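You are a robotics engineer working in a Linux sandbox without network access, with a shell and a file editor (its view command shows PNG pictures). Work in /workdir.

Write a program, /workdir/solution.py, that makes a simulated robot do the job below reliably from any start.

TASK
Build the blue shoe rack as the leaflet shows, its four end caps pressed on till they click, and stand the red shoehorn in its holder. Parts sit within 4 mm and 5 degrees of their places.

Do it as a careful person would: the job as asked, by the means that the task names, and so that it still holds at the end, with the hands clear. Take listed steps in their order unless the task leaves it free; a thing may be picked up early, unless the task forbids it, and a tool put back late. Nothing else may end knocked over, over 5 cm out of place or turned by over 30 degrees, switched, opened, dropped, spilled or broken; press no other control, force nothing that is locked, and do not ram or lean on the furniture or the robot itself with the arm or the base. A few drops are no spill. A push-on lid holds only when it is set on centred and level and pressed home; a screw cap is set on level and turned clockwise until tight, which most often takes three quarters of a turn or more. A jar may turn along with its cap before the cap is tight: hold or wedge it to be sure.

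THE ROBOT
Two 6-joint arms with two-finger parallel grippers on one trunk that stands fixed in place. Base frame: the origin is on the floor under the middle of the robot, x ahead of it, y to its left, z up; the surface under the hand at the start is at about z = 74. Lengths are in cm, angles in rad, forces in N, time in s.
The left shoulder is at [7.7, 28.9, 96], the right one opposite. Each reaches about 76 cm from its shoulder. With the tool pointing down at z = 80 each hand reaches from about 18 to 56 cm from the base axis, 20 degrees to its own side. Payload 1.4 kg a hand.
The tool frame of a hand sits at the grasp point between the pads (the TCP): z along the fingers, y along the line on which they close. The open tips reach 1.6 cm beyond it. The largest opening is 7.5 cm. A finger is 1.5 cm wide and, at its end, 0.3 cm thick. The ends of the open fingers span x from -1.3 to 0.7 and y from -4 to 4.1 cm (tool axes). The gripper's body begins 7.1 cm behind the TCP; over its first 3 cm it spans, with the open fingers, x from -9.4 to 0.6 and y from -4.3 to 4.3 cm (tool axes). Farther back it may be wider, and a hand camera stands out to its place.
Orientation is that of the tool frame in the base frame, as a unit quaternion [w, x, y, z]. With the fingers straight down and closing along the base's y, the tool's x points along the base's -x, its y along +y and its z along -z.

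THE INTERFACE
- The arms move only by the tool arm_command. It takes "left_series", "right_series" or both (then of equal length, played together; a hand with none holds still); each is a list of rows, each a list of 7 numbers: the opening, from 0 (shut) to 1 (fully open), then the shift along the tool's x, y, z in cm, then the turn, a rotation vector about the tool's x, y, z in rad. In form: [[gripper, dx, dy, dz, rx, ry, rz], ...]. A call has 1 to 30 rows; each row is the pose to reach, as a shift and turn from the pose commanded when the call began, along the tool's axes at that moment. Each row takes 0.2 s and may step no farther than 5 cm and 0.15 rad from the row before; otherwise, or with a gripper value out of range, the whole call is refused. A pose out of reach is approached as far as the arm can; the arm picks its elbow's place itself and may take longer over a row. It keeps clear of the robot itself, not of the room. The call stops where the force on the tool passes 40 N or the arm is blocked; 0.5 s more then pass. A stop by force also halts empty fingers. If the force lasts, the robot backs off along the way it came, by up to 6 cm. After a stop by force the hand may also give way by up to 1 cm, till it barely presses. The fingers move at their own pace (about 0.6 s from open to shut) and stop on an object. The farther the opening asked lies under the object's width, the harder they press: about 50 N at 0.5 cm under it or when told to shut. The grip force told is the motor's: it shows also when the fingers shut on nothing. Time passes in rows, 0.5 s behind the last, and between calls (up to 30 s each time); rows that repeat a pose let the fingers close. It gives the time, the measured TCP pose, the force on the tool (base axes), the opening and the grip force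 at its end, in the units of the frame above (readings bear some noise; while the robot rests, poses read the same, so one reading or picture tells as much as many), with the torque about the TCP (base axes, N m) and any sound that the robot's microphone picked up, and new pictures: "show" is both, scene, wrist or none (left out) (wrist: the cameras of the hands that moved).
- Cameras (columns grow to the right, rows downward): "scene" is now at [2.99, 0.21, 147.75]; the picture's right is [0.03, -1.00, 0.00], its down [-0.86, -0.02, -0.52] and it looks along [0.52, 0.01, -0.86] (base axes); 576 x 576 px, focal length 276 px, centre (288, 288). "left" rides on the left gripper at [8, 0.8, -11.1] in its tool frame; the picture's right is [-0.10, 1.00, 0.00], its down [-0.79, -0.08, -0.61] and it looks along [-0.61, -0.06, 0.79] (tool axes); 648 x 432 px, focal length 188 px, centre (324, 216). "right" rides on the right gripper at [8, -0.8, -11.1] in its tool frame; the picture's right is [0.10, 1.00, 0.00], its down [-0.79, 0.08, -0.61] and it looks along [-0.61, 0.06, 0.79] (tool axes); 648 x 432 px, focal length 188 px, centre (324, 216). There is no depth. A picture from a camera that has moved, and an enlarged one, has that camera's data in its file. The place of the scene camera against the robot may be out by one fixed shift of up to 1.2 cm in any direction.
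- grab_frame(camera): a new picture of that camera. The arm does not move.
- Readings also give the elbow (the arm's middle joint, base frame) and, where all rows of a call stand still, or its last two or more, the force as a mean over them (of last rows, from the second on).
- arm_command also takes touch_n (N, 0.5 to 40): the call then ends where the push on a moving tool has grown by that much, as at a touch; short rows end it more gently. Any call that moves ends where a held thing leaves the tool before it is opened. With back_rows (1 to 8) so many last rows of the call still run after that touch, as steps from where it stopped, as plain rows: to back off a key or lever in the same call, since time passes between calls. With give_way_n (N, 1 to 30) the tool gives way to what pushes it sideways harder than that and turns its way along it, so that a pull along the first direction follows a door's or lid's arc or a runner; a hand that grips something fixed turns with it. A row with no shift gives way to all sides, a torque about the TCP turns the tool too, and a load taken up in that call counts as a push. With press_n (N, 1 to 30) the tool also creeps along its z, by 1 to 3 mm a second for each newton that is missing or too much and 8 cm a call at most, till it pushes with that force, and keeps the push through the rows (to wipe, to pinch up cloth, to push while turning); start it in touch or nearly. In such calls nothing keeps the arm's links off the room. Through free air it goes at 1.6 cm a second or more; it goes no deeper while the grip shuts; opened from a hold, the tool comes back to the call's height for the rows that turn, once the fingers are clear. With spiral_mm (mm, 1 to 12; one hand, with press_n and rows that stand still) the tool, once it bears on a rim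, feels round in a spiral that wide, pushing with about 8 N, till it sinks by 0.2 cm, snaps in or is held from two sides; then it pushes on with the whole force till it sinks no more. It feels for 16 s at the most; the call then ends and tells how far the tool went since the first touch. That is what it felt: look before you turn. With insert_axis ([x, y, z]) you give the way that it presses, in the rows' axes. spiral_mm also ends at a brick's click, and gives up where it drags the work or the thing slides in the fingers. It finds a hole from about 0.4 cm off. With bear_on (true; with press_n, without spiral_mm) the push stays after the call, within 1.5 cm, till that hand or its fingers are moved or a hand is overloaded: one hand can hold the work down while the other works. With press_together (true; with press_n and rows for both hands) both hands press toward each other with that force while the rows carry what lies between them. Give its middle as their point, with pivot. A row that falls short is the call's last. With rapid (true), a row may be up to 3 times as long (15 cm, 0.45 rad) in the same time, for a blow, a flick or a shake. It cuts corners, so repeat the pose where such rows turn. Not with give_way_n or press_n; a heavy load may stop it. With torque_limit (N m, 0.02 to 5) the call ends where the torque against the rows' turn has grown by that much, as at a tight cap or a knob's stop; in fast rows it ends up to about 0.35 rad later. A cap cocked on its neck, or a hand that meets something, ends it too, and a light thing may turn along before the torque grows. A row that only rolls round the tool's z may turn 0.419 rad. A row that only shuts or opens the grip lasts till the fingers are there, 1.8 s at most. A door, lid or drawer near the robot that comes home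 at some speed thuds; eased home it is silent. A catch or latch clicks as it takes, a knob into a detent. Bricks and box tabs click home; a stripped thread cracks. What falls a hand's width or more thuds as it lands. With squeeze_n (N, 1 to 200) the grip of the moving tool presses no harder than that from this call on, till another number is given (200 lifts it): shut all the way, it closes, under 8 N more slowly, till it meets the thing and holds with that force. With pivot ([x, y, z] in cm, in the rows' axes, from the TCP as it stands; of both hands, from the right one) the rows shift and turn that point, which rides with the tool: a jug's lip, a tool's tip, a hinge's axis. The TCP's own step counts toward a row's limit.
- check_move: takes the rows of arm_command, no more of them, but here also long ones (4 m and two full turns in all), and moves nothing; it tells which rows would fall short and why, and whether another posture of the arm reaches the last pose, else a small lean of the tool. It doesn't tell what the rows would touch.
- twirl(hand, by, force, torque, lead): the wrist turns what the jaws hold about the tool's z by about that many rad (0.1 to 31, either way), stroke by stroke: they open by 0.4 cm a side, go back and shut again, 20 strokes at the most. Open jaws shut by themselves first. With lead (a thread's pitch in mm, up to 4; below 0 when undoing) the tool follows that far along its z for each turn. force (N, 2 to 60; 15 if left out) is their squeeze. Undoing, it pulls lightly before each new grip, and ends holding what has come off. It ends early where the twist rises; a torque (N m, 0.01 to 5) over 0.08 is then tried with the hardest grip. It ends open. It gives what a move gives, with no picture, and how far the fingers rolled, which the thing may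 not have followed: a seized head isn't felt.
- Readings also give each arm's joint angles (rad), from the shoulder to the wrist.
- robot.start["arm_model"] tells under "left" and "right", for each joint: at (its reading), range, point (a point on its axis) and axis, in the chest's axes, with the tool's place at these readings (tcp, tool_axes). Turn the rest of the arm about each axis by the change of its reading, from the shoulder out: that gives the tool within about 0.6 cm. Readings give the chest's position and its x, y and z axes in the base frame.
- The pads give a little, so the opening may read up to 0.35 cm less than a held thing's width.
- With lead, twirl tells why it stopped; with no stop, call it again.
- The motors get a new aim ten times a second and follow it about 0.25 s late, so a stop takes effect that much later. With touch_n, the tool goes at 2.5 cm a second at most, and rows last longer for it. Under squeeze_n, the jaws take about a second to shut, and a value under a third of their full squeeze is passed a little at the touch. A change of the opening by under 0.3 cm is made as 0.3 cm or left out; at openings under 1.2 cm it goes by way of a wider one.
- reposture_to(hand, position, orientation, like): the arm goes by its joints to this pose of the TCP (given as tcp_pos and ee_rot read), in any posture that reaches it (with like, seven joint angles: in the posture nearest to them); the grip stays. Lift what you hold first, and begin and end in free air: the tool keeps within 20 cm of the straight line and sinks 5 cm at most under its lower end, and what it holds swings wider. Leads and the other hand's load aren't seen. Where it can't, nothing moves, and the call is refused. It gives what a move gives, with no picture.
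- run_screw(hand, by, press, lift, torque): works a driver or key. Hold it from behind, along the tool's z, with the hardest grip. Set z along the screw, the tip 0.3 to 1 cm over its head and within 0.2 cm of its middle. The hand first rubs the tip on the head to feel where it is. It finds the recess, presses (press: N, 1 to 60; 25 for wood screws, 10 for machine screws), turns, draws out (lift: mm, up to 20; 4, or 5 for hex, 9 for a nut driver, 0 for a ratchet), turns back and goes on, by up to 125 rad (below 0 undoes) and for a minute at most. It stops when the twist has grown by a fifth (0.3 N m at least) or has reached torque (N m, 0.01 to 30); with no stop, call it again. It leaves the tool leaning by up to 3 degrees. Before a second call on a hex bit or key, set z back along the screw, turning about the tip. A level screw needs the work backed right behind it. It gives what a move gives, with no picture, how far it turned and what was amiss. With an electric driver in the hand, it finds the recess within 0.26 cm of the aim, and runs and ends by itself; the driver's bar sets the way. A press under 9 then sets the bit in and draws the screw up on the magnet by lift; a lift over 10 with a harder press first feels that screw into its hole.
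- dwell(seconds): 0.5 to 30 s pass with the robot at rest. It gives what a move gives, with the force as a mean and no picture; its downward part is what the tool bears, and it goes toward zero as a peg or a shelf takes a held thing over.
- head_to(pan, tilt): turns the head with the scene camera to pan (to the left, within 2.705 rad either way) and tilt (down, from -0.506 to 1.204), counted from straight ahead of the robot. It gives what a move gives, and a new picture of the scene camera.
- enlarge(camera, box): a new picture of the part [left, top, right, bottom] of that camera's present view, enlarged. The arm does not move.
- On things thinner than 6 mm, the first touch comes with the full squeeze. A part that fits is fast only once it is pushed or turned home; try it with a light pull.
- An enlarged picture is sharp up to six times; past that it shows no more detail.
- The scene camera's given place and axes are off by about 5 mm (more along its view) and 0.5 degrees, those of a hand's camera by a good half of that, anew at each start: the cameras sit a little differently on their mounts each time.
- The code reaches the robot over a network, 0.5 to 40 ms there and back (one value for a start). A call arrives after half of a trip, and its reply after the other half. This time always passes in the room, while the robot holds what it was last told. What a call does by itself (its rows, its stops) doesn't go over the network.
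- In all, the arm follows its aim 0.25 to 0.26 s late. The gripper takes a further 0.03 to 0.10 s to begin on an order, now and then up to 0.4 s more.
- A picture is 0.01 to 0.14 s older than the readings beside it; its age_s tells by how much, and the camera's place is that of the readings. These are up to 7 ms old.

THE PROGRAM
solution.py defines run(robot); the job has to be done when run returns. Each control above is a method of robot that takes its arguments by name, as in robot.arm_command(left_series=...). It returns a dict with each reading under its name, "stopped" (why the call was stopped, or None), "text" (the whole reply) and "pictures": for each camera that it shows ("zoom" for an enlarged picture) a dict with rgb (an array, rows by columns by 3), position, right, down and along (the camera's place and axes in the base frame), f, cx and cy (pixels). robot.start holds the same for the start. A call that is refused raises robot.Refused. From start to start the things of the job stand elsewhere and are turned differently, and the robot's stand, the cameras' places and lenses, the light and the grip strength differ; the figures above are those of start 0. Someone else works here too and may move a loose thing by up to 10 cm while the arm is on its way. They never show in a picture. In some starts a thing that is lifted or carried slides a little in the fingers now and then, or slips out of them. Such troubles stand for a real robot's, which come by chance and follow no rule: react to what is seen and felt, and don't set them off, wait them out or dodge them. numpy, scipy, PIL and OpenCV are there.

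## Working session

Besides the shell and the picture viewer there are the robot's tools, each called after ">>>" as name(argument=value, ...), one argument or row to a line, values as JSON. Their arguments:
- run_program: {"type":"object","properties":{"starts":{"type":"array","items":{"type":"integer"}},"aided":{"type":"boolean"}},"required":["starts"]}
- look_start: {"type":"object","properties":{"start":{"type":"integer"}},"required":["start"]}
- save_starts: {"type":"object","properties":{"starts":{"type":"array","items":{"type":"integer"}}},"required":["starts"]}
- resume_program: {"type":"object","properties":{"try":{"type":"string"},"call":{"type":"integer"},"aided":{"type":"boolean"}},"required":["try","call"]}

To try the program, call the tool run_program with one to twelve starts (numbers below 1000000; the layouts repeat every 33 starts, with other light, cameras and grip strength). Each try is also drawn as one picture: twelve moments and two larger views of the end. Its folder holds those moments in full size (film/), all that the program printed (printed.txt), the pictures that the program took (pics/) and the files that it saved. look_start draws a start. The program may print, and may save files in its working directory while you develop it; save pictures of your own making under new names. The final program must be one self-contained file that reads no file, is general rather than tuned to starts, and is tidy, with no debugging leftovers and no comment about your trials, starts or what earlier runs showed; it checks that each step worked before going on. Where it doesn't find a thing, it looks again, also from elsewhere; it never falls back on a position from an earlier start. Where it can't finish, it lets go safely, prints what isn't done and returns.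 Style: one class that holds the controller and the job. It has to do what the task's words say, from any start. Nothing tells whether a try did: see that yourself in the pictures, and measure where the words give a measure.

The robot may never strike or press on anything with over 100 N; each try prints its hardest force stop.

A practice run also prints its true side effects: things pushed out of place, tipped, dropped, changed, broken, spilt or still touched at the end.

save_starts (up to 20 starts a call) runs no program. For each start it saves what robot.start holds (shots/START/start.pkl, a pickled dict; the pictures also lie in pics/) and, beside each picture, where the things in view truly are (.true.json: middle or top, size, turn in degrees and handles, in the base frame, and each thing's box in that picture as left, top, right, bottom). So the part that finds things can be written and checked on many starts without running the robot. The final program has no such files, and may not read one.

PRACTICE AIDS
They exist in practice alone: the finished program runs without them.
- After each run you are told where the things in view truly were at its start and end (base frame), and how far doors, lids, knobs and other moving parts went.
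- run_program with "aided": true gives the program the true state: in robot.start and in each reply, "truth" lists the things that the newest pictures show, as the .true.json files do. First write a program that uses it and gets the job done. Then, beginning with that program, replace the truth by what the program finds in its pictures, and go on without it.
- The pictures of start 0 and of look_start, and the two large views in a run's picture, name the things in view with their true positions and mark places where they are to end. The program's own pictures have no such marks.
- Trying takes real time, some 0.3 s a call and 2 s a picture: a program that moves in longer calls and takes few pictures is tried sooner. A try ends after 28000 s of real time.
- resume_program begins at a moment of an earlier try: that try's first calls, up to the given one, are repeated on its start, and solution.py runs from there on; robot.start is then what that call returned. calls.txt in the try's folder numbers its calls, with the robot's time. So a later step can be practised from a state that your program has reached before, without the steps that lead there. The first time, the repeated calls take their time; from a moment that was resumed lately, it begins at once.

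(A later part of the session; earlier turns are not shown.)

>>> run_program(
  starts=[20,21,22,23,24,25,26,27,28,29,30,31],
)

```text
start 20: the program ran to its end; ended at 1471 s after 976 calls; force stops 0; side effects: none; picture: runs/030_start20/film.png
truly, at the start (base frame, cm): blue rack foot middle [52.5, -2.3, 75.8], turned 144.0 degrees; steel rail middle [53.1, 42.8, 76.0], turned -5.0 degrees; steel rail middle [52.8, 39.7, 76.0], turned -5.0 degrees; steel rail middle [52.6, 36.6, 76.0], turned -5.0 degrees; steel rail middle [52.3, 33.5, 76.0], turned -5.0 degrees; steel rail middle [52.1, 30.4, 76.0], turned -5.0 degrees; steel rail middle [51.8, 27.3, 76.0], turned -5.0 degrees; steel rail middle [51.6, 24.3, 76.0], turned -5.0 degrees; steel rail middle [51.4, 21.2, 76.0], turned -5.0 degrees; grey rack post middle [50.2, -34.4, 84.1], turned -99.0 degrees; grey rack post middle [54.8, -35.2, 84.1], turned -99.0 degrees; grey rack post middle [59.4, -36.0, 84.1], turned -99.0 degrees; grey rack post middle [64.1, -36.7, 84.1], turned -99.0 degrees; blue side frame middle [61.8, -24.0, 75.3], turned -92.0 degrees; blue side frame middle [47.9, -27.8, 75.3], turned 87.0 degrees; red shoehorn middle [45.4, -34.1, 82.1], turned -99.0 degrees
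truly, at the end (base frame, cm): blue rack foot middle [38.9, -6.1, 75.8], turned -49.0 degrees; steel rail middle [36.7, -6.6, 91.7], turned -49.0 degrees; steel rail middle [33.7, -9.2, 91.7], turned -49.0 degrees; steel rail middle [36.8, -6.7, 76.9], turned -49.0 degrees; steel rail middle [42.9, -1.5, 91.7], turned -49.0 degrees; steel rail middle [39.8, -4.0, 76.9], turned -49.0 degrees; steel rail middle [42.9, -1.5, 76.9], turned -49.0 degrees; steel rail middle [33.8, -9.4, 76.9], turned -49.0 degrees; steel rail middle [39.9, -4.2, 91.7], turned -49.0 degrees; grey rack post middle [54.6, -9.2, 84.3], turned -93.0 degrees; grey rack post middle [36.9, 11.2, 84.3], turned -82.0 degrees; grey rack post middle [39.7, -22.0, 84.3], turned -138.0 degrees; grey rack post middle [22.1, -1.6, 84.3], turned -15.0 degrees; blue side frame middle [29.4, 4.8, 91.1], turned -49.0 degrees; blue side frame middle [47.2, -15.6, 91.1], turned 131.0 degrees; red shoehorn middle [45.8, -20.2, 82.3], turned -49.0 degrees
Setback: the side frame is not where it was

start 21: the program ran to its end; ended at 1682 s after 1058 calls; force stops 1, the hardest at 40 N; side effects: none; picture: runs/030_start21/film.png
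truly, at the start (base frame, cm): blue rack foot middle [52.0, 3.1, 75.8], turned -89.0 degrees; steel rail middle [45.6, 46.5, 76.0], turned -1.0 degrees; steel rail middle [45.5, 43.4, 76.0], turned -1.0 degrees; steel rail middle [45.4, 40.3, 76.0], turned -1.0 degrees; steel rail middle [45.4, 37.2, 76.0], turned -1.0 degrees; steel rail middle [45.3, 34.1, 76.0], turned -1.0 degrees; steel rail middle [45.3, 31.0, 76.0], turned -1.0 degrees; steel rail middle [45.2, 27.9, 76.0], turned -1.0 degrees; steel rail middle [45.1, 24.8, 76.0], turned -1.0 degrees; grey rack post middle [48.6, -31.5, 84.1], turned -88.0 degrees; grey rack post middle [53.3, -31.3, 84.1], turned -88.0 degrees; grey rack post middle [58.0, -31.2, 84.1], turned -88.0 degrees; grey rack post middle [62.7, -31.0, 84.1], turned -88.0 degrees; blue side frame middle [33.9, -0.5, 75.3], turned -160.0 degrees; blue side frame middle [67.7, -11.6, 75.3], turned 5.0 degrees; red shoehorn middle [43.9, -32.2, 82.1], turned -88.0 degrees
truly, at the end (base frame, cm): blue rack foot middle [39.8, -6.5, 75.8], turned -51.0 degrees; steel rail middle [37.7, -7.0, 91.7], turned -51.0 degrees; steel rail middle [40.9, -4.6, 76.9], turned -51.0 degrees; steel rail middle [34.6, -9.5, 76.9], turned -51.0 degrees; steel rail middle [37.7, -7.1, 76.9], turned -51.0 degrees; steel rail middle [44.0, -2.1, 91.7], turned -51.0 degrees; steel rail middle [44.0, -2.1, 76.9], turned -51.0 degrees; steel rail middle [40.8, -4.5, 91.7], turned -51.0 degrees; steel rail middle [34.5, -9.5, 91.7], turned -51.0 degrees; grey rack post middle [55.3, -10.2, 84.3], turned -65.0 degrees; grey rack post middle [38.4, 10.9, 84.3], turned -63.0 degrees; grey rack post middle [40.1, -22.5, 84.3], turned -141.0 degrees; grey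 rack post middle [23.1, -1.4, 84.3], turned 26.0 degrees; blue side frame middle [47.7, -16.4, 91.1], turned 129.0 degrees; blue side frame middle [30.8, 4.8, 91.1], turned -51.0 degrees; red shoehorn middle [46.3, -20.9, 82.3], turned -51.0 degrees

start 22: the program ran to its end; ended at 1431 s after 948 calls; force stops 0; side effects: none; picture: runs/030_start22/film.png
truly, at the start (base frame, cm): blue rack foot middle [43.0, -4.2, 75.8], turned 12.0 degrees; steel rail middle [53.6, 40.3, 76.0], turned -1.0 degrees; steel rail middle [53.6, 37.2, 76.0], turned -1.0 degrees; steel rail middle [53.5, 34.1, 76.0], turned -1.0 degrees; steel rail middle [53.4, 31.0, 76.0], turned -1.0 degrees; steel rail middle [53.4, 27.9, 76.0], turned -1.0 degrees; steel rail middle [53.3, 24.8, 76.0], turned -1.0 degrees; steel rail middle [53.3, 21.7, 76.0], turned -1.0 degrees; steel rail middle [53.2, 18.6, 76.0], turned -1.0 degrees; grey rack post middle [47.4, -37.0, 84.1], turned -92.0 degrees; grey rack post middle [52.1, -37.2, 84.1], turned -92.0 degrees; grey rack post middle [56.8, -37.4, 84.1], turned -92.0 degrees; grey rack post middle [61.5, -37.6, 84.1], turned -92.0 degrees; blue side frame middle [51.7, -24.4, 75.3], turned -99.0 degrees; blue side frame middle [54.2, -48.7, 75.3], turned 92.0 degrees; red shoehorn middle [42.7, -37.4, 82.1], turned -92.0 degrees
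truly, at the end (base frame, cm): blue rack foot middle [40.1, -1.8, 75.8], turned -42.0 degrees; steel rail middle [40.9, 0.2, 91.7], turned -42.0 degrees; steel rail middle [40.7, 0.4, 77.0], turned -42.0 degrees; steel rail middle [43.5, 3.3, 77.0], turned -42.0 degrees; steel rail middle [35.5, -5.7, 77.0], turned -42.0 degrees; steel rail middle [38.0, -2.6, 76.9], turned -42.0 degrees; steel rail middle [35.4, -5.6, 91.7], turned -42.0 degrees; steel rail middle [43.4, 3.3, 91.7], turned -42.0 degrees; steel rail middle [38.1, -2.7, 91.7], turned -42.0 degrees; grey rack post middle [56.0, -2.8, 84.3], turned -85.0 degrees; grey rack post middle [35.8, 15.1, 84.3], turned -29.0 degrees; grey rack post middle [43.0, -17.5, 84.3], turned -132.0 degrees; grey rack post middle [22.8, 0.5, 84.3], turned -30.0 degrees; blue side frame middle [29.3, 7.8, 91.1], turned -42.0 degrees; blue side frame middle [49.6, -10.1, 91.1], turned 138.0 degrees; red shoehorn middle [48.8, -14.9, 82.3], turned -42.0 degrees

start 23: the program ran to its end; ended at 1576 s after 999 calls; force stops 0; side effects: none; picture: runs/030_start23/film.png
truly, at the start (base frame, cm): blue rack foot middle [42.3, 4.2, 75.8], turned -3.0 degrees; steel rail middle [49.5, 46.3, 76.0], turned -8.0 degrees; steel rail middle [49.1, 43.3, 76.0], turned -8.0 degrees; steel rail middle [48.6, 40.2, 76.0], turned -8.0 degrees; steel rail middle [48.2, 37.1, 76.0], turned -8.0 degrees; steel rail middle [47.8, 34.0, 76.0], turned -8.0 degrees; steel rail middle [47.4, 31.0, 76.0], turned -8.0 degrees; steel rail middle [46.9, 27.9, 76.0], turned -8.0 degrees; steel rail middle [46.5, 24.8, 76.0], turned -8.0 degrees; grey rack post middle [42.9, -32.3, 84.1], turned -97.0 degrees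; grey rack post middle [47.6, -32.9, 84.1], turned -97.0 degrees; grey rack post middle [52.2, -33.5, 84.1], turned -97.0 degrees; grey rack post middle [56.9, -34.1, 84.1], turned -97.0 degrees; blue side frame middle [35.7, -16.2, 75.3], turned -100.0 degrees; blue side frame middle [22.7, -31.9, 75.3], turned 150.0 degrees; red shoehorn middle [38.2, -32.2, 82.1], turned -97.0 degrees
truly, at the end (base frame, cm): blue rack foot middle [39.7, -7.5, 75.8], turned -51.0 degrees; steel rail middle [34.3, -10.4, 91.7], turned -51.0 degrees; steel rail middle [37.6, -8.0, 76.9], turned -51.0 degrees; steel rail middle [34.4, -10.5, 76.9], turned -51.0 degrees; steel rail middle [40.6, -5.6, 76.9], turned -51.0 degrees; steel rail middle [43.7, -2.9, 91.8], turned -51.0 degrees; steel rail middle [40.6, -5.4, 91.7], turned -51.0 degrees; steel rail middle [43.8, -3.0, 76.9], turned -51.0 degrees; steel rail middle [37.5, -8.0, 91.7], turned -51.0 degrees; grey rack post middle [55.2, -11.0, 84.3], turned -93.0 degrees; grey rack post middle [38.1, 9.9, 84.3], turned -82.0 degrees; grey rack post middle [40.1, -23.4, 84.3], turned -140.0 degrees; grey rack post middle [23.0, -2.5, 84.3], turned -144.0 degrees; blue side frame middle [30.5, 3.7, 91.1], turned -51.0 degrees; blue side frame middle [47.7, -17.2, 91.1], turned 129.0 degrees; red shoehorn middle [46.2, -21.8, 82.3], turned -51.0 degrees
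Setback: the end cap is not where it was

start 24: the program ran to its end; ended at 1569 s after 1034 calls; force stops 0; side effects: none; picture: runs/030_start24/film.png
truly, at the start (base frame, cm): blue rack foot middle [45.5, 1.1, 75.8], turned -83.0 degrees; steel rail middle [45.2, 44.2, 76.0], turned 8.0 degrees; steel rail middle [45.7, 41.2, 76.0], turned 8.0 degrees; steel rail middle [46.1, 38.1, 76.0], turned 8.0 degrees; steel rail middle [46.5, 35.0, 76.0], turned 8.0 degrees; steel rail middle [46.9, 31.9, 76.0], turned 8.0 degrees; steel rail middle [47.3, 28.9, 76.0], turned 8.0 degrees; steel rail middle [47.7, 25.8, 76.0], turned 8.0 degrees; steel rail middle [48.1, 22.7, 76.0], turned 8.0 degrees; grey rack post middle [50.1, -33.1, 84.1], turned -84.0 degrees; grey rack post middle [54.8, -32.6, 84.1], turned -84.0 degrees; grey rack post middle [59.5, -32.1, 84.1], turned -84.0 degrees; grey rack post middle [64.1, -31.6, 84.1], turned -84.0 degrees; blue side frame middle [42.9, -20.6, 75.3], turned 93.0 degrees; blue side frame middle [42.6, -27.1, 75.3], turned 88.0 degrees; red shoehorn middle [45.5, -34.1, 82.1], turned -84.0 degrees
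truly, at the end (base frame, cm): blue rack foot middle [40.1, -5.8, 75.8], turned -49.0 degrees; steel rail middle [35.1, -9.1, 91.7], turned -49.0 degrees; steel rail middle [41.0, -3.8, 91.7], turned -49.0 degrees; steel rail middle [44.1, -1.2, 91.7], turned -49.0 degrees; steel rail middle [41.1, -3.9, 76.9], turned -49.0 degrees; steel rail middle [38.0, -6.4, 76.9], turned -49.0 degrees; steel rail middle [35.1, -9.1, 76.9], turned -49.0 degrees; steel rail middle [44.1, -1.2, 76.9], turned -49.0 degrees; steel rail middle [38.0, -6.5, 91.7], turned -49.0 degrees; grey rack post middle [55.8, -8.8, 84.3], turned -91.0 degrees; grey rack post middle [37.9, 11.5, 84.3], turned -81.0 degrees; grey rack post middle [41.1, -21.7, 84.3], turned -137.0 degrees; grey rack post middle [23.2, -1.5, 84.3], turned -16.0 degrees; blue side frame middle [48.5, -15.3, 91.1], turned 131.0 degrees; blue side frame middle [30.6, 5.0, 91.1], turned -48.0 degrees; red shoehorn middle [47.1, -19.9, 82.3], turned -49.0 degrees

start 25: the program ran to its end; ended at 1752 s after 1085 calls; force stops 0; side effects: none; picture: runs/030_start25/film.png
truly, at the start (base frame, cm): blue rack foot middle [41.5, -0.7, 75.8], turned -12.0 degrees; steel rail middle [40.6, 40.3, 76.0], turned 22.0 degrees; steel rail middle [41.8, 37.5, 76.0], turned 22.0 degrees; steel rail middle [43.0, 34.6, 76.0], turned 22.0 degrees; steel rail middle [44.1, 31.7, 76.0], turned 22.0 degrees; steel rail middle [45.3, 28.8, 76.0], turned 22.0 degrees; steel rail middle [46.5, 26.0, 76.0], turned 22.0 degrees; steel rail middle [47.6, 23.1, 76.0], turned 22.0 degrees; steel rail middle [48.8, 20.2, 76.0], turned 22.0 degrees; grey rack post middle [39.4, -33.6, 84.1], turned -92.0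 degrees; grey rack post middle [44.1, -33.7, 84.1], turned -92.0 degrees; grey rack post middle [48.8, -33.8, 84.1], turned -92.0 degrees; grey rack post middle [53.5, -34.0, 84.1], turned -92.0 degrees; blue side frame middle [45.3, -21.7, 75.3], turned -93.0 degrees; blue side frame middle [64.2, -7.8, 75.3], turned -173.0 degrees; red shoehorn middle [34.7, -33.9, 82.1], turned -92.0 degrees
truly, at the end (base frame, cm): blue rack foot middle [38.8, -8.6, 75.8], turned -51.0 degrees; steel rail middle [39.7, -6.6, 91.7], turned -51.0 degrees; steel rail middle [42.8, -4.2, 91.7], turned -51.0 degrees; steel rail middle [36.7, -9.2, 76.9], turned -51.0 degrees; steel rail middle [39.8, -6.7, 77.0], turned -51.0 degrees; steel rail middle [42.9, -4.1, 76.9], turned -51.0 degrees; steel rail middle [33.5, -11.6, 76.9], turned -51.0 degrees; steel rail middle [33.5, -11.7, 91.7], turned -51.0 degrees; steel rail middle [36.6, -9.1, 91.7], turned -51.0 degrees; grey rack post middle [54.3, -12.1, 84.3], turned -95.0 degrees; grey rack post middle [37.2, 8.8, 84.3], turned -81.0 degrees; grey rack post middle [39.1, -24.5, 84.3], turned -141.0 degrees; grey rack post middle [22.0, -3.6, 84.3], turned -132.0 degrees; blue side frame middle [46.7, -18.3, 91.1], turned 129.0 degrees; blue side frame middle [29.6, 2.6, 91.1], turned -51.0 degrees; red shoehorn middle [45.3, -22.8, 82.3], turned -51.0 degrees
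Setback: the side frame needs a new grip

start 26: the program ran to its end; ended at 1588 s after 1027 calls; force stops 0; side effects: none; picture: runs/030_start26/film.png
truly, at the start (base frame, cm): blue rack foot middle [48.6, -0.2, 75.8], turned -176.0 degrees; steel rail middle [47.0, 47.3, 76.0], turned -5.0 degrees; steel rail middle [46.8, 44.2, 76.0], turned -5.0 degrees; steel rail middle [46.5, 41.1, 76.0], turned -5.0 degrees; steel rail middle [46.3, 38.0, 76.0], turned -5.0 degrees; steel rail middle [46.0, 34.9, 76.0], turned -5.0 degrees; steel rail middle [45.8, 31.8, 76.0], turned -5.0 degrees; steel rail middle [45.5, 28.8, 76.0], turned -5.0 degrees; steel rail middle [45.3, 25.7, 76.0], turned -5.0 degrees; grey rack post middle [45.4, -31.1, 84.1], turned -88.0 degrees; grey rack post middle [50.1, -30.9, 84.1], turned -88.0 degrees; grey rack post middle [54.8, -30.8, 84.1], turned -88.0 degrees; grey rack post middle [59.5, -30.6, 84.1], turned -88.0 degrees; blue side frame middle [35.9, -44.3, 75.3], turned 105.0 degrees; blue side frame middle [36.5, -23.9, 75.3], turned 88.0 degrees; red shoehorn middle [40.7, -31.7, 82.1], turned -88.0 degrees
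truly, at the end (base frame, cm): blue rack foot middle [39.8, -3.1, 75.8], turned -49.0 degrees; steel rail middle [34.6, -6.3, 91.7], turned -49.0 degrees; steel rail middle [40.8, -1.1, 91.7], turned -49.0 degrees; steel rail middle [34.6, -6.3, 76.9], turned -50.0 degrees; steel rail middle [43.7, 1.5, 77.0], turned -49.0 degrees; steel rail middle [40.7, -1.1, 76.9], turned -50.0 degrees; steel rail middle [37.6, -3.6, 76.9], turned -49.0 degrees; steel rail middle [43.8, 1.4, 91.7], turned -49.0 degrees; steel rail middle [37.7, -3.8, 91.7], turned -49.0 degrees; grey rack post middle [55.4, -6.3, 84.3], turned -63.0 degrees; grey rack post middle [37.8, 14.3, 84.3], turned -35.0 degrees; grey rack post middle [40.5, -19.0, 84.3], turned -139.0 degrees; grey rack post middle [22.9, 1.5, 84.3], turned -106.0 degrees; blue side frame middle [30.4, 7.9, 91.1], turned -50.0 degrees; blue side frame middle [48.0, -12.7, 91.1], turned 131.0 degrees; red shoehorn middle [46.6, -17.2, 82.3], turned -49.0 degrees
Setback: the end cap is not where it was

start 27: the program ran to its end; ended at 1463 s after 1013 calls; force stops 0; side effects: none; picture: runs/030_start27/film.png
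truly, at the start (base frame, cm): blue rack foot middle [43.4, 6.1, 75.8], turned 0.0 degrees; steel rail middle [55.6, 48.0, 76.0], turned -15.0 degrees; steel rail middle [54.8, 45.0, 76.0], turned -15.0 degrees; steel rail middle [54.0, 42.0, 76.0], turned -15.0 degrees; steel rail middle [53.2, 39.0, 76.0], turned -15.0 degrees; steel rail middle [52.4, 36.0, 76.0], turned -15.0 degrees; steel rail middle [51.6, 33.0, 76.0], turned -15.0 degrees; steel rail middle [50.8, 30.0, 76.0], turned -15.0 degrees; steel rail middle [50.0, 27.0, 76.0], turned -15.0 degrees; grey rack post middle [53.7, -31.4, 84.1], turned -98.0 degrees; grey rack post middle [58.4, -32.1, 84.1], turned -98.0 degrees; grey rack post middle [63.0, -32.7, 84.1], turned -98.0 degrees; grey rack post middle [67.7, -33.4, 84.1], turned -98.0 degrees; blue side frame middle [32.5, -13.1, 75.3], turned 71.0 degrees; blue side frame middle [58.7, -23.9, 75.3], turned 82.0 degrees; red shoehorn middle [49.0, -31.2, 82.1], turned -98.0 degrees
truly, at the end (base frame, cm): blue rack foot middle [38.0, -4.1, 75.8], turned -54.0 degrees; steel rail middle [32.6, -6.9, 91.7], turned -54.0 degrees; steel rail middle [42.3, 0.2, 91.7], turned -54.0 degrees; steel rail middle [39.1, -2.2, 91.7], turned -54.0 degrees; steel rail middle [32.6, -6.9, 77.0], turned -54.0 degrees; steel rail middle [39.0, -2.1, 76.9], turned -54.0 degrees; steel rail middle [35.8, -4.6, 76.9], turned -54.0 degrees; steel rail middle [42.3, 0.2, 76.9], turned -54.0 degrees; steel rail middle [35.7, -4.5, 91.7], turned -54.0 degrees; grey rack post middle [37.3, 13.4, 84.3], turned -54.0 degrees; grey rack post middle [53.3, -8.4, 84.3], turned -98.0 degrees; grey rack post middle [21.5, 1.7, 84.3], turned -25.0 degrees; grey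 rack post middle [37.5, -20.0, 84.3], turned -146.0 degrees; blue side frame middle [29.4, 7.6, 91.1], turned -54.0 degrees; blue side frame middle [45.4, -14.3, 91.1], turned 126.0 degrees; red shoehorn middle [43.8, -18.7, 82.3], turned -54.0 degrees

start 28: the program ran to its end; ended at 1483 s after 1036 calls; force stops 0; side effects: none; picture: runs/030_start28/film.png
truly, at the start (base frame, cm): blue rack foot middle [51.2, -3.6, 75.8], turned -14.0 degrees; steel rail middle [55.1, 39.0, 76.0], turned 2.0 degrees; steel rail middle [55.1, 35.9, 76.0], turned 2.0 degrees; steel rail middle [55.2, 32.8, 76.0], turned 2.0 degrees; steel rail middle [55.3, 29.7, 76.0], turned 2.0 degrees; steel rail middle [55.4, 26.6, 76.0], turned 2.0 degrees; steel rail middle [55.5, 23.5, 76.0], turned 2.0 degrees; steel rail middle [55.6, 20.4, 76.0], turned 2.0 degrees; steel rail middle [55.7, 17.3, 76.0], turned 2.0 degrees; grey rack post middle [46.9, -37.5, 84.1], turned -96.0 degrees; grey rack post middle [51.6, -38.0, 84.1], turned -96.0 degrees; grey rack post middle [56.3, -38.5, 84.1], turned -96.0 degrees; grey rack post middle [60.9, -39.0, 84.1], turned -96.0 degrees; blue side frame middle [59.3, -23.1, 75.3], turned 81.0 degrees; blue side frame middle [56.2, -30.5, 75.3], turned -86.0 degrees; red shoehorn middle [42.2, -37.4, 82.1], turned -96.0 degrees
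truly, at the end (base frame, cm): blue rack foot middle [38.3, -6.8, 75.8], turned -54.0 degrees; steel rail middle [36.2, -7.3, 91.7], turned -54.0 degrees; steel rail middle [32.9, -9.5, 76.9], turned -54.0 degrees; steel rail middle [36.2, -7.3, 76.9], turned -54.0 degrees; steel rail middle [39.4, -4.8, 76.9], turned -54.0 degrees; steel rail middle [42.6, -2.5, 76.9], turned -54.0 degrees; steel rail middle [42.6, -2.5, 91.7], turned -54.0 degrees; steel rail middle [39.4, -4.9, 91.7], turned -54.0 degrees; steel rail middle [33.0, -9.5, 91.7], turned -54.0 degrees; grey rack post middle [37.7, 10.7, 84.3], turned -85.0 degrees; grey rack post middle [53.7, -11.2, 84.3], turned -113.0 degrees; grey rack post middle [21.9, -0.8, 84.3], turned -97.0 degrees; grey rack post middle [37.8, -22.7, 84.3], turned -143.0 degrees; blue side frame middle [45.7, -16.9, 91.1], turned 126.0 degrees; blue side frame middle [29.8, 5.0, 91.1], turned -54.0 degrees; red shoehorn middle [44.1, -21.4, 82.3], turned -54.0 degrees
Setback: the rail slipped out of the fingers

start 29: the program ran to its end; ended at 1539 s after 1025 calls; force stops 0; side effects: none; picture: runs/030_start29/film.png
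truly, at the start (base frame, cm): blue rack foot middle [45.9, 9.4, 75.8], turned 94.0 degrees; steel rail middle [43.7, 51.6, 76.0], turned 4.0 degrees; steel rail middle [43.9, 48.5, 76.0], turned 4.0 degrees; steel rail middle [44.1, 45.4, 76.0], turned 4.0 degrees; steel rail middle [44.4, 42.3, 76.0], turned 4.0 degrees; steel rail middle [44.6, 39.2, 76.0], turned 4.0 degrees; steel rail middle [44.8, 36.2, 76.0], turned 4.0 degrees; steel rail middle [45.0, 33.1, 76.0], turned 4.0 degrees; steel rail middle [45.3, 30.0, 76.0], turned 4.0 degrees; grey rack post middle [44.2, -28.5, 84.1], turned -86.0 degrees; grey rack post middle [48.9, -28.2, 84.1], turned -86.0 degrees; grey rack post middle [53.6, -27.9, 84.1], turned -86.0 degrees; grey rack post middle [58.3, -27.6, 84.1], turned -86.0 degrees; blue side frame middle [54.3, -10.7, 75.3], turned -93.0 degrees; blue side frame middle [42.5, -19.8, 75.3], turned 106.0 degrees; red shoehorn middle [39.6, -29.3, 82.1], turned -86.0 degrees
truly, at the end (base frame, cm): blue rack foot middle [39.3, 0.9, 75.8], turned -51.0 degrees; steel rail middle [34.2, -2.4, 91.7], turned -51.0 degrees; steel rail middle [43.4, 5.4, 91.7], turned -51.0 degrees; steel rail middle [43.3, 5.4, 76.9], turned -51.0 degrees; steel rail middle [40.3, 2.9, 77.0], turned -51.0 degrees; steel rail middle [37.2, 0.3, 76.9], turned -51.0 degrees; steel rail middle [34.2, -2.3, 76.9], turned -51.0 degrees; steel rail middle [40.3, 2.9, 91.8], turned -51.0 degrees; steel rail middle [37.2, 0.2, 91.7], turned -51.0 degrees; grey rack post middle [37.7, 18.3, 84.3], turned -38.0 degrees; grey rack post middle [54.8, -2.6, 84.3], turned -97.0 degrees; grey rack post middle [22.5, 5.9, 84.3], turned -90.0 degrees; grey rack post middle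 [39.7, -15.0, 84.3], turned -141.0 degrees; blue side frame middle [30.2, 12.1, 91.1], turned -51.0 degrees; blue side frame middle [47.3, -8.9, 91.1], turned 129.0 degrees; red shoehorn middle [45.9, -13.4, 82.3], turned -51.0 degrees

start 30: the program ran to its end; ended at 1838 s after 1099 calls; force stops 0; side effects: none; picture: runs/030_start30/film.png
truly, at the start (base frame, cm): blue rack foot middle [51.9, 10.7, 75.8], turned -2.0 degrees; steel rail middle [48.7, 53.7, 76.0], turned 1.0 degrees; steel rail middle [48.7, 50.6, 76.0], turned 1.0 degrees; steel rail middle [48.7, 47.5, 76.0], turned 1.0 degrees; steel rail middle [48.8, 44.4, 76.0], turned 1.0 degrees; steel rail middle [48.8, 41.3, 76.0], turned 1.0 degrees; steel rail middle [48.8, 38.2, 76.0], turned 1.0 degrees; steel rail middle [48.9, 35.1, 76.0], turned 1.0 degrees; steel rail middle [48.9, 32.0, 76.0], turned 1.0 degrees; grey rack post middle [53.9, -24.0, 84.1], turned -83.0 degrees; grey rack post middle [58.6, -23.4, 84.1], turned -83.0 degrees; grey rack post middle [63.2, -22.9, 84.1], turned -83.0 degrees; grey rack post middle [67.9, -22.4, 84.1], turned -83.0 degrees; blue side frame middle [53.1, -7.4, 75.3], turned 87.0 degrees; blue side frame middle [60.7, -15.4, 75.3], turned 92.0 degrees; red shoehorn middle [49.3, -25.0, 82.1], turned -83.0 degrees
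truly, at the end (base frame, cm): blue rack foot middle [37.5, -1.4, 75.8], turned -60.0 degrees; steel rail middle [31.9, -3.6, 91.7], turned -60.0 degrees; steel rail middle [38.8, 0.5, 91.7], turned -60.0 degrees; steel rail middle [42.3, 2.4, 91.7], turned -60.0 degrees; steel rail middle [31.9, -3.7, 76.9], turned -60.0 degrees; steel rail middle [35.3, -1.6, 76.9], turned -60.0 degrees; steel rail middle [38.8, 0.4, 76.9], turned -60.0 degrees; steel rail middle [42.2, 2.5, 77.0], turned -60.0 degrees; steel rail middle [35.3, -1.5, 91.7], turned -60.0 degrees; grey rack post middle [38.7, 16.0, 84.3], turned -75.0 degrees; grey rack post middle [52.3, -7.3, 84.3], turned -89.0 degrees; grey rack post middle [21.7, 6.2, 84.3], turned -14.0 degrees; grey rack post middle [35.3, -17.1, 84.3], turned -149.0 degrees; blue side frame middle [30.2, 11.2, 91.1], turned -60.0 degrees; blue side frame middle [43.8, -12.2, 91.1], turned 120.0 degrees; red shoehorn middle [41.6, -16.5, 82.3], turned -60.0 degrees
Setback: the side frame is not where it was

start 31: the program ran to its end; ended at 1484 s after 989 calls; force stops 0; side effects: none; picture: runs/030_start31/film.png
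truly, at the start (base frame, cm): blue rack foot middle [44.7, 6.1, 75.8], turned -138.0 degrees; steel rail middle [46.1, 50.1, 76.0], turned 2.0 degrees; steel rail middle [46.2, 47.0, 76.0], turned 2.0 degrees; steel rail middle [46.3, 43.9, 76.0], turned 2.0 degrees; steel rail middle [46.4, 40.8, 76.0], turned 2.0 degrees; steel rail middle [46.5, 37.7, 76.0], turned 2.0 degrees; steel rail middle [46.7, 34.6, 76.0], turned 2.0 degrees; steel rail middle [46.8, 31.5, 76.0], turned 2.0 degrees; steel rail middle [46.9, 28.4, 76.0], turned 2.0 degrees; grey rack post middle [47.1, -27.2, 84.1], turned -86.0 degrees; grey rack post middle [51.8, -26.9, 84.1], turned -86.0 degrees; grey rack post middle [56.5, -26.5, 84.1], turned -86.0 degrees; grey rack post middle [61.2, -26.2, 84.1], turned -86.0 degrees; blue side frame middle [51.5, -17.9, 75.3], turned 105.0 degrees; blue side frame middle [27.7, -30.5, 75.3], turned -19.0 degrees; red shoehorn middle [42.5, -28.0, 82.1], turned -86.0 degrees
truly, at the end (base frame, cm): blue rack foot middle [39.0, -0.7, 75.8], turned -55.0 degrees; steel rail middle [36.9, -1.2, 91.7], turned -55.0 degrees; steel rail middle [43.4, 3.5, 91.7], turned -55.0 degrees; steel rail middle [33.6, -3.4, 76.9], turned -55.0 degrees; steel rail middle [36.8, -1.1, 76.9], turned -55.0 degrees; steel rail middle [40.0, 1.3, 76.9], turned -55.0 degrees; steel rail middle [43.4, 3.5, 76.9], turned -55.0 degrees; steel rail middle [40.1, 1.2, 91.7], turned -55.0 degrees; steel rail middle [33.5, -3.4, 91.7], turned -55.0 degrees; grey rack post middle [38.6, 16.8, 84.3], turned -42.0 degrees; grey rack post middle [54.2, -5.3, 84.3], turned -53.0 degrees; grey rack post middle [22.6, 5.4, 84.3], turned -97.0 degrees; grey rack post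 middle [38.2, -16.6, 84.3], turned -142.0 degrees; blue side frame middle [46.3, -10.9, 91.1], turned 125.0 degrees; blue side frame middle [30.6, 11.1, 91.1], turned -55.0 degrees; red shoehorn middle [44.5, -15.4, 82.3], turned -55.0 degrees
```

```bash
cd /workdir; ls; ls runs | tail -15; ls runs/030_start21 runs/030_start21/film; wc -l solution.py; md5sum solution.py
```

```text
__pycache__
all.py
dev
old
pics
runs
shots
solution.py
src
start0
029_start144
029_start147
029_start151
030_start20
030_start21
030_start22
030_start23
030_start24
030_start25
030_start26
030_start27
030_start28
030_start29
030_start30
030_start31
runs/030_start21:
calls.txt
film
film.png
pics
printed.txt
solution.py

runs/030_start21/film:
00_0s.png
01_39s.png
02_98s.png
03_166s.png
04_264s.png
05_407s.png
06_561s.png
07_731s.png
08_911s.png
09_1124s.png
10_1400s.png
11_1682s.png
2025 solution.py
66cf7e2bca16e479f937469f61681c5b  solution.py
```

View /workdir/runs/030_start21/film.png

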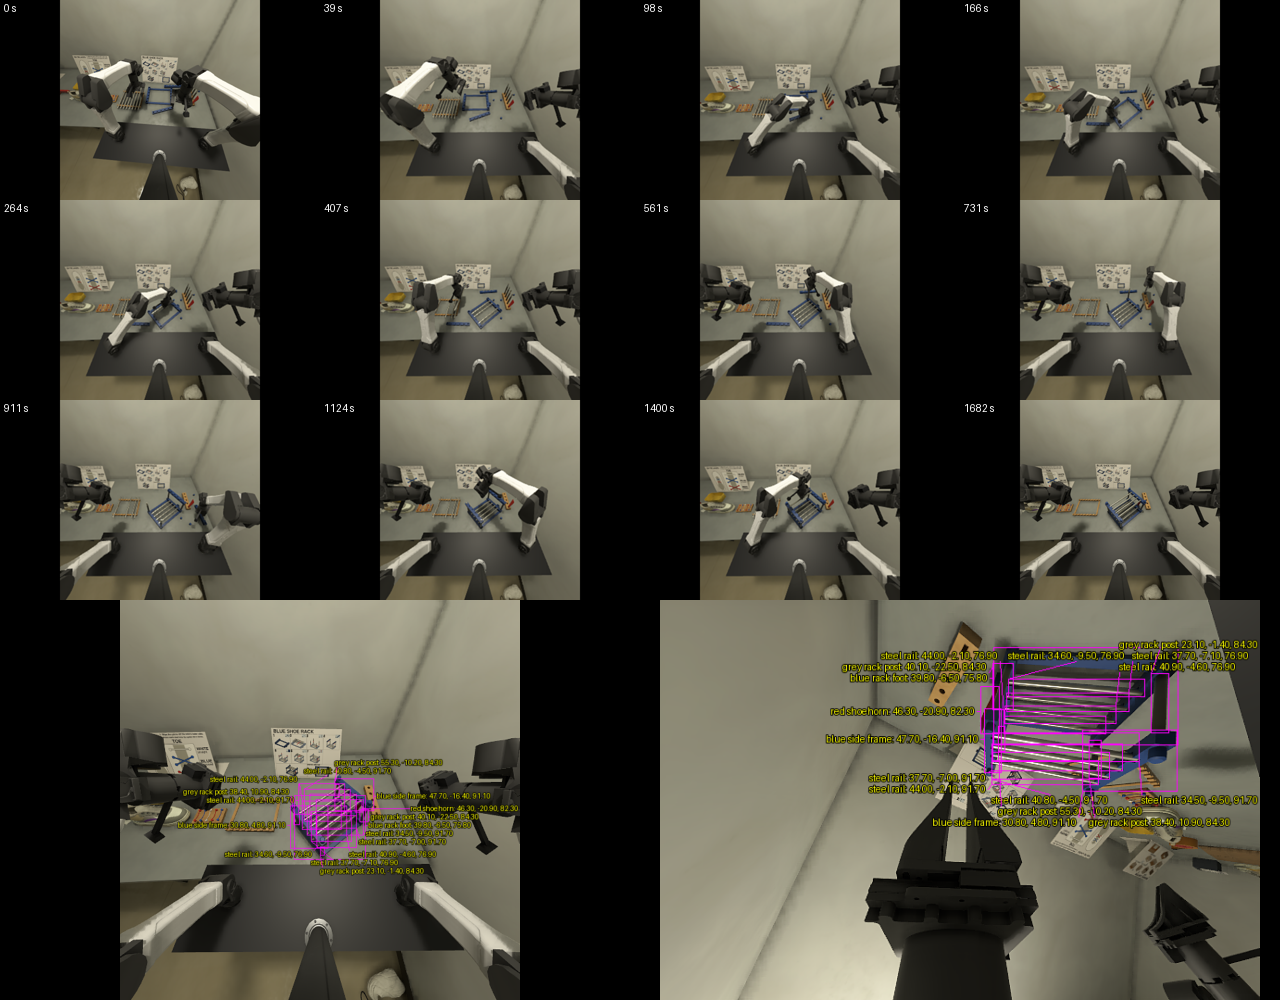

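```bash
cd /workdir; for s in $(seq 20 31); do echo "== $s: $(md5sum < runs/030_start$s/solution.py)"; cat runs/030_start$s/printed.txt; echo "calls: $(wc -l < runs/030_start$s/calls.txt)"; done; head -5 runs/030_start21/calls.txt; tail -5 runs/030_start21/calls.txt; python3 -c "
from PIL import Image
print(Image.open('runs/030_start21/film.png').size, Image.open('runs/030_start21/film/11_1682s.png').size)"
```

```text
== 20: 66cf7e2bca16e479f937469f61681c5b  -
Setback: the side frame is not where it was
calls: 976
== 21: 66cf7e2bca16e479f937469f61681c5b  -
calls: 1058
== 22: 66cf7e2bca16e479f937469f61681c5b  -
calls: 948
== 23: 66cf7e2bca16e479f937469f61681c5b  -
Setback: the end cap is not where it was
calls: 999
== 24: 66cf7e2bca16e479f937469f61681c5b  -
calls: 1034
== 25: 66cf7e2bca16e479f937469f61681c5b  -
Setback: the side frame needs a new grip
calls: 1085
== 26: 66cf7e2bca16e479f937469f61681c5b  -
Setback: the end cap is not where it was
calls: 1027
== 27: 66cf7e2bca16e479f937469f61681c5b  -
calls: 1013
== 28: 66cf7e2bca16e479f937469f61681c5b  -
Setback: the rail slipped out of the fingers
calls: 1036
== 29: 66cf7e2bca16e479f937469f61681c5b  -
calls: 1025
== 30: 66cf7e2bca16e479f937469f61681c5b  -
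Setback: the side frame is not where it was
calls: 1099
== 31: 66cf7e2bca16e479f937469f61681c5b  -
calls: 989
1 1.1 s head_to
2 3.5 s arm_command
3 4.6 s arm_command
4 10.0 s arm_command
5 12.9 s arm_command
1054 1681.8 s enlarge
1055 1682.2 s enlarge
1056 1682.2 s enlarge
1057 1682.3 s enlarge
1058 1682.3 s enlarge
(1280, 1000) (640, 400)
```

```bash
cd /workdir; for s in 20 21 28; do ls runs/030_start$s/pics | wc -l; ls runs/030_start$s/pics | sort -n | tail -24 | tr '\n' ' '; echo; done
```

```text
970
1019_zoom.json 1019_zoom.png 1020_zoom.json 1020_zoom.png 1023_right.json 1023_right.png 1024_zoom.json 1024_zoom.png 1025_zoom.json 1025_zoom.png 1026_zoom.json 1026_zoom.png 1029_zoom.json 1029_zoom.png 1030_zoom.json 1030_zoom.png 1031_zoom.json 1031_zoom.png 1032_zoom.json 1032_zoom.png 1033_zoom.json 1033_zoom.png 1034_zoom.json 1034_zoom.png 
1030
1105_zoom.json 1105_zoom.png 1106_zoom.json 1106_zoom.png 1109_right.json 1109_right.png 1110_zoom.json 1110_zoom.png 1111_zoom.json 1111_zoom.png 1112_zoom.json 1112_zoom.png 1115_zoom.json 1115_zoom.png 1116_zoom.json 1116_zoom.png 1117_zoom.json 1117_zoom.png 1118_zoom.json 1118_zoom.png 1119_zoom.json 1119_zoom.png 1120_zoom.json 1120_zoom.png 
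1060
1079_zoom.json 1079_zoom.png 1080_zoom.json 1080_zoom.png 1084_right.json 1084_right.png 1085_zoom.json 1085_zoom.png 1086_zoom.json 1086_zoom.png 1087_zoom.json 1087_zoom.png 1090_zoom.json 1090_zoom.png 1091_zoom.json 1091_zoom.png 1092_zoom.json 1092_zoom.png 1093_zoom.json 1093_zoom.png 1094_zoom.json 1094_zoom.png 1095_zoom.json 1095_zoom.png 
```

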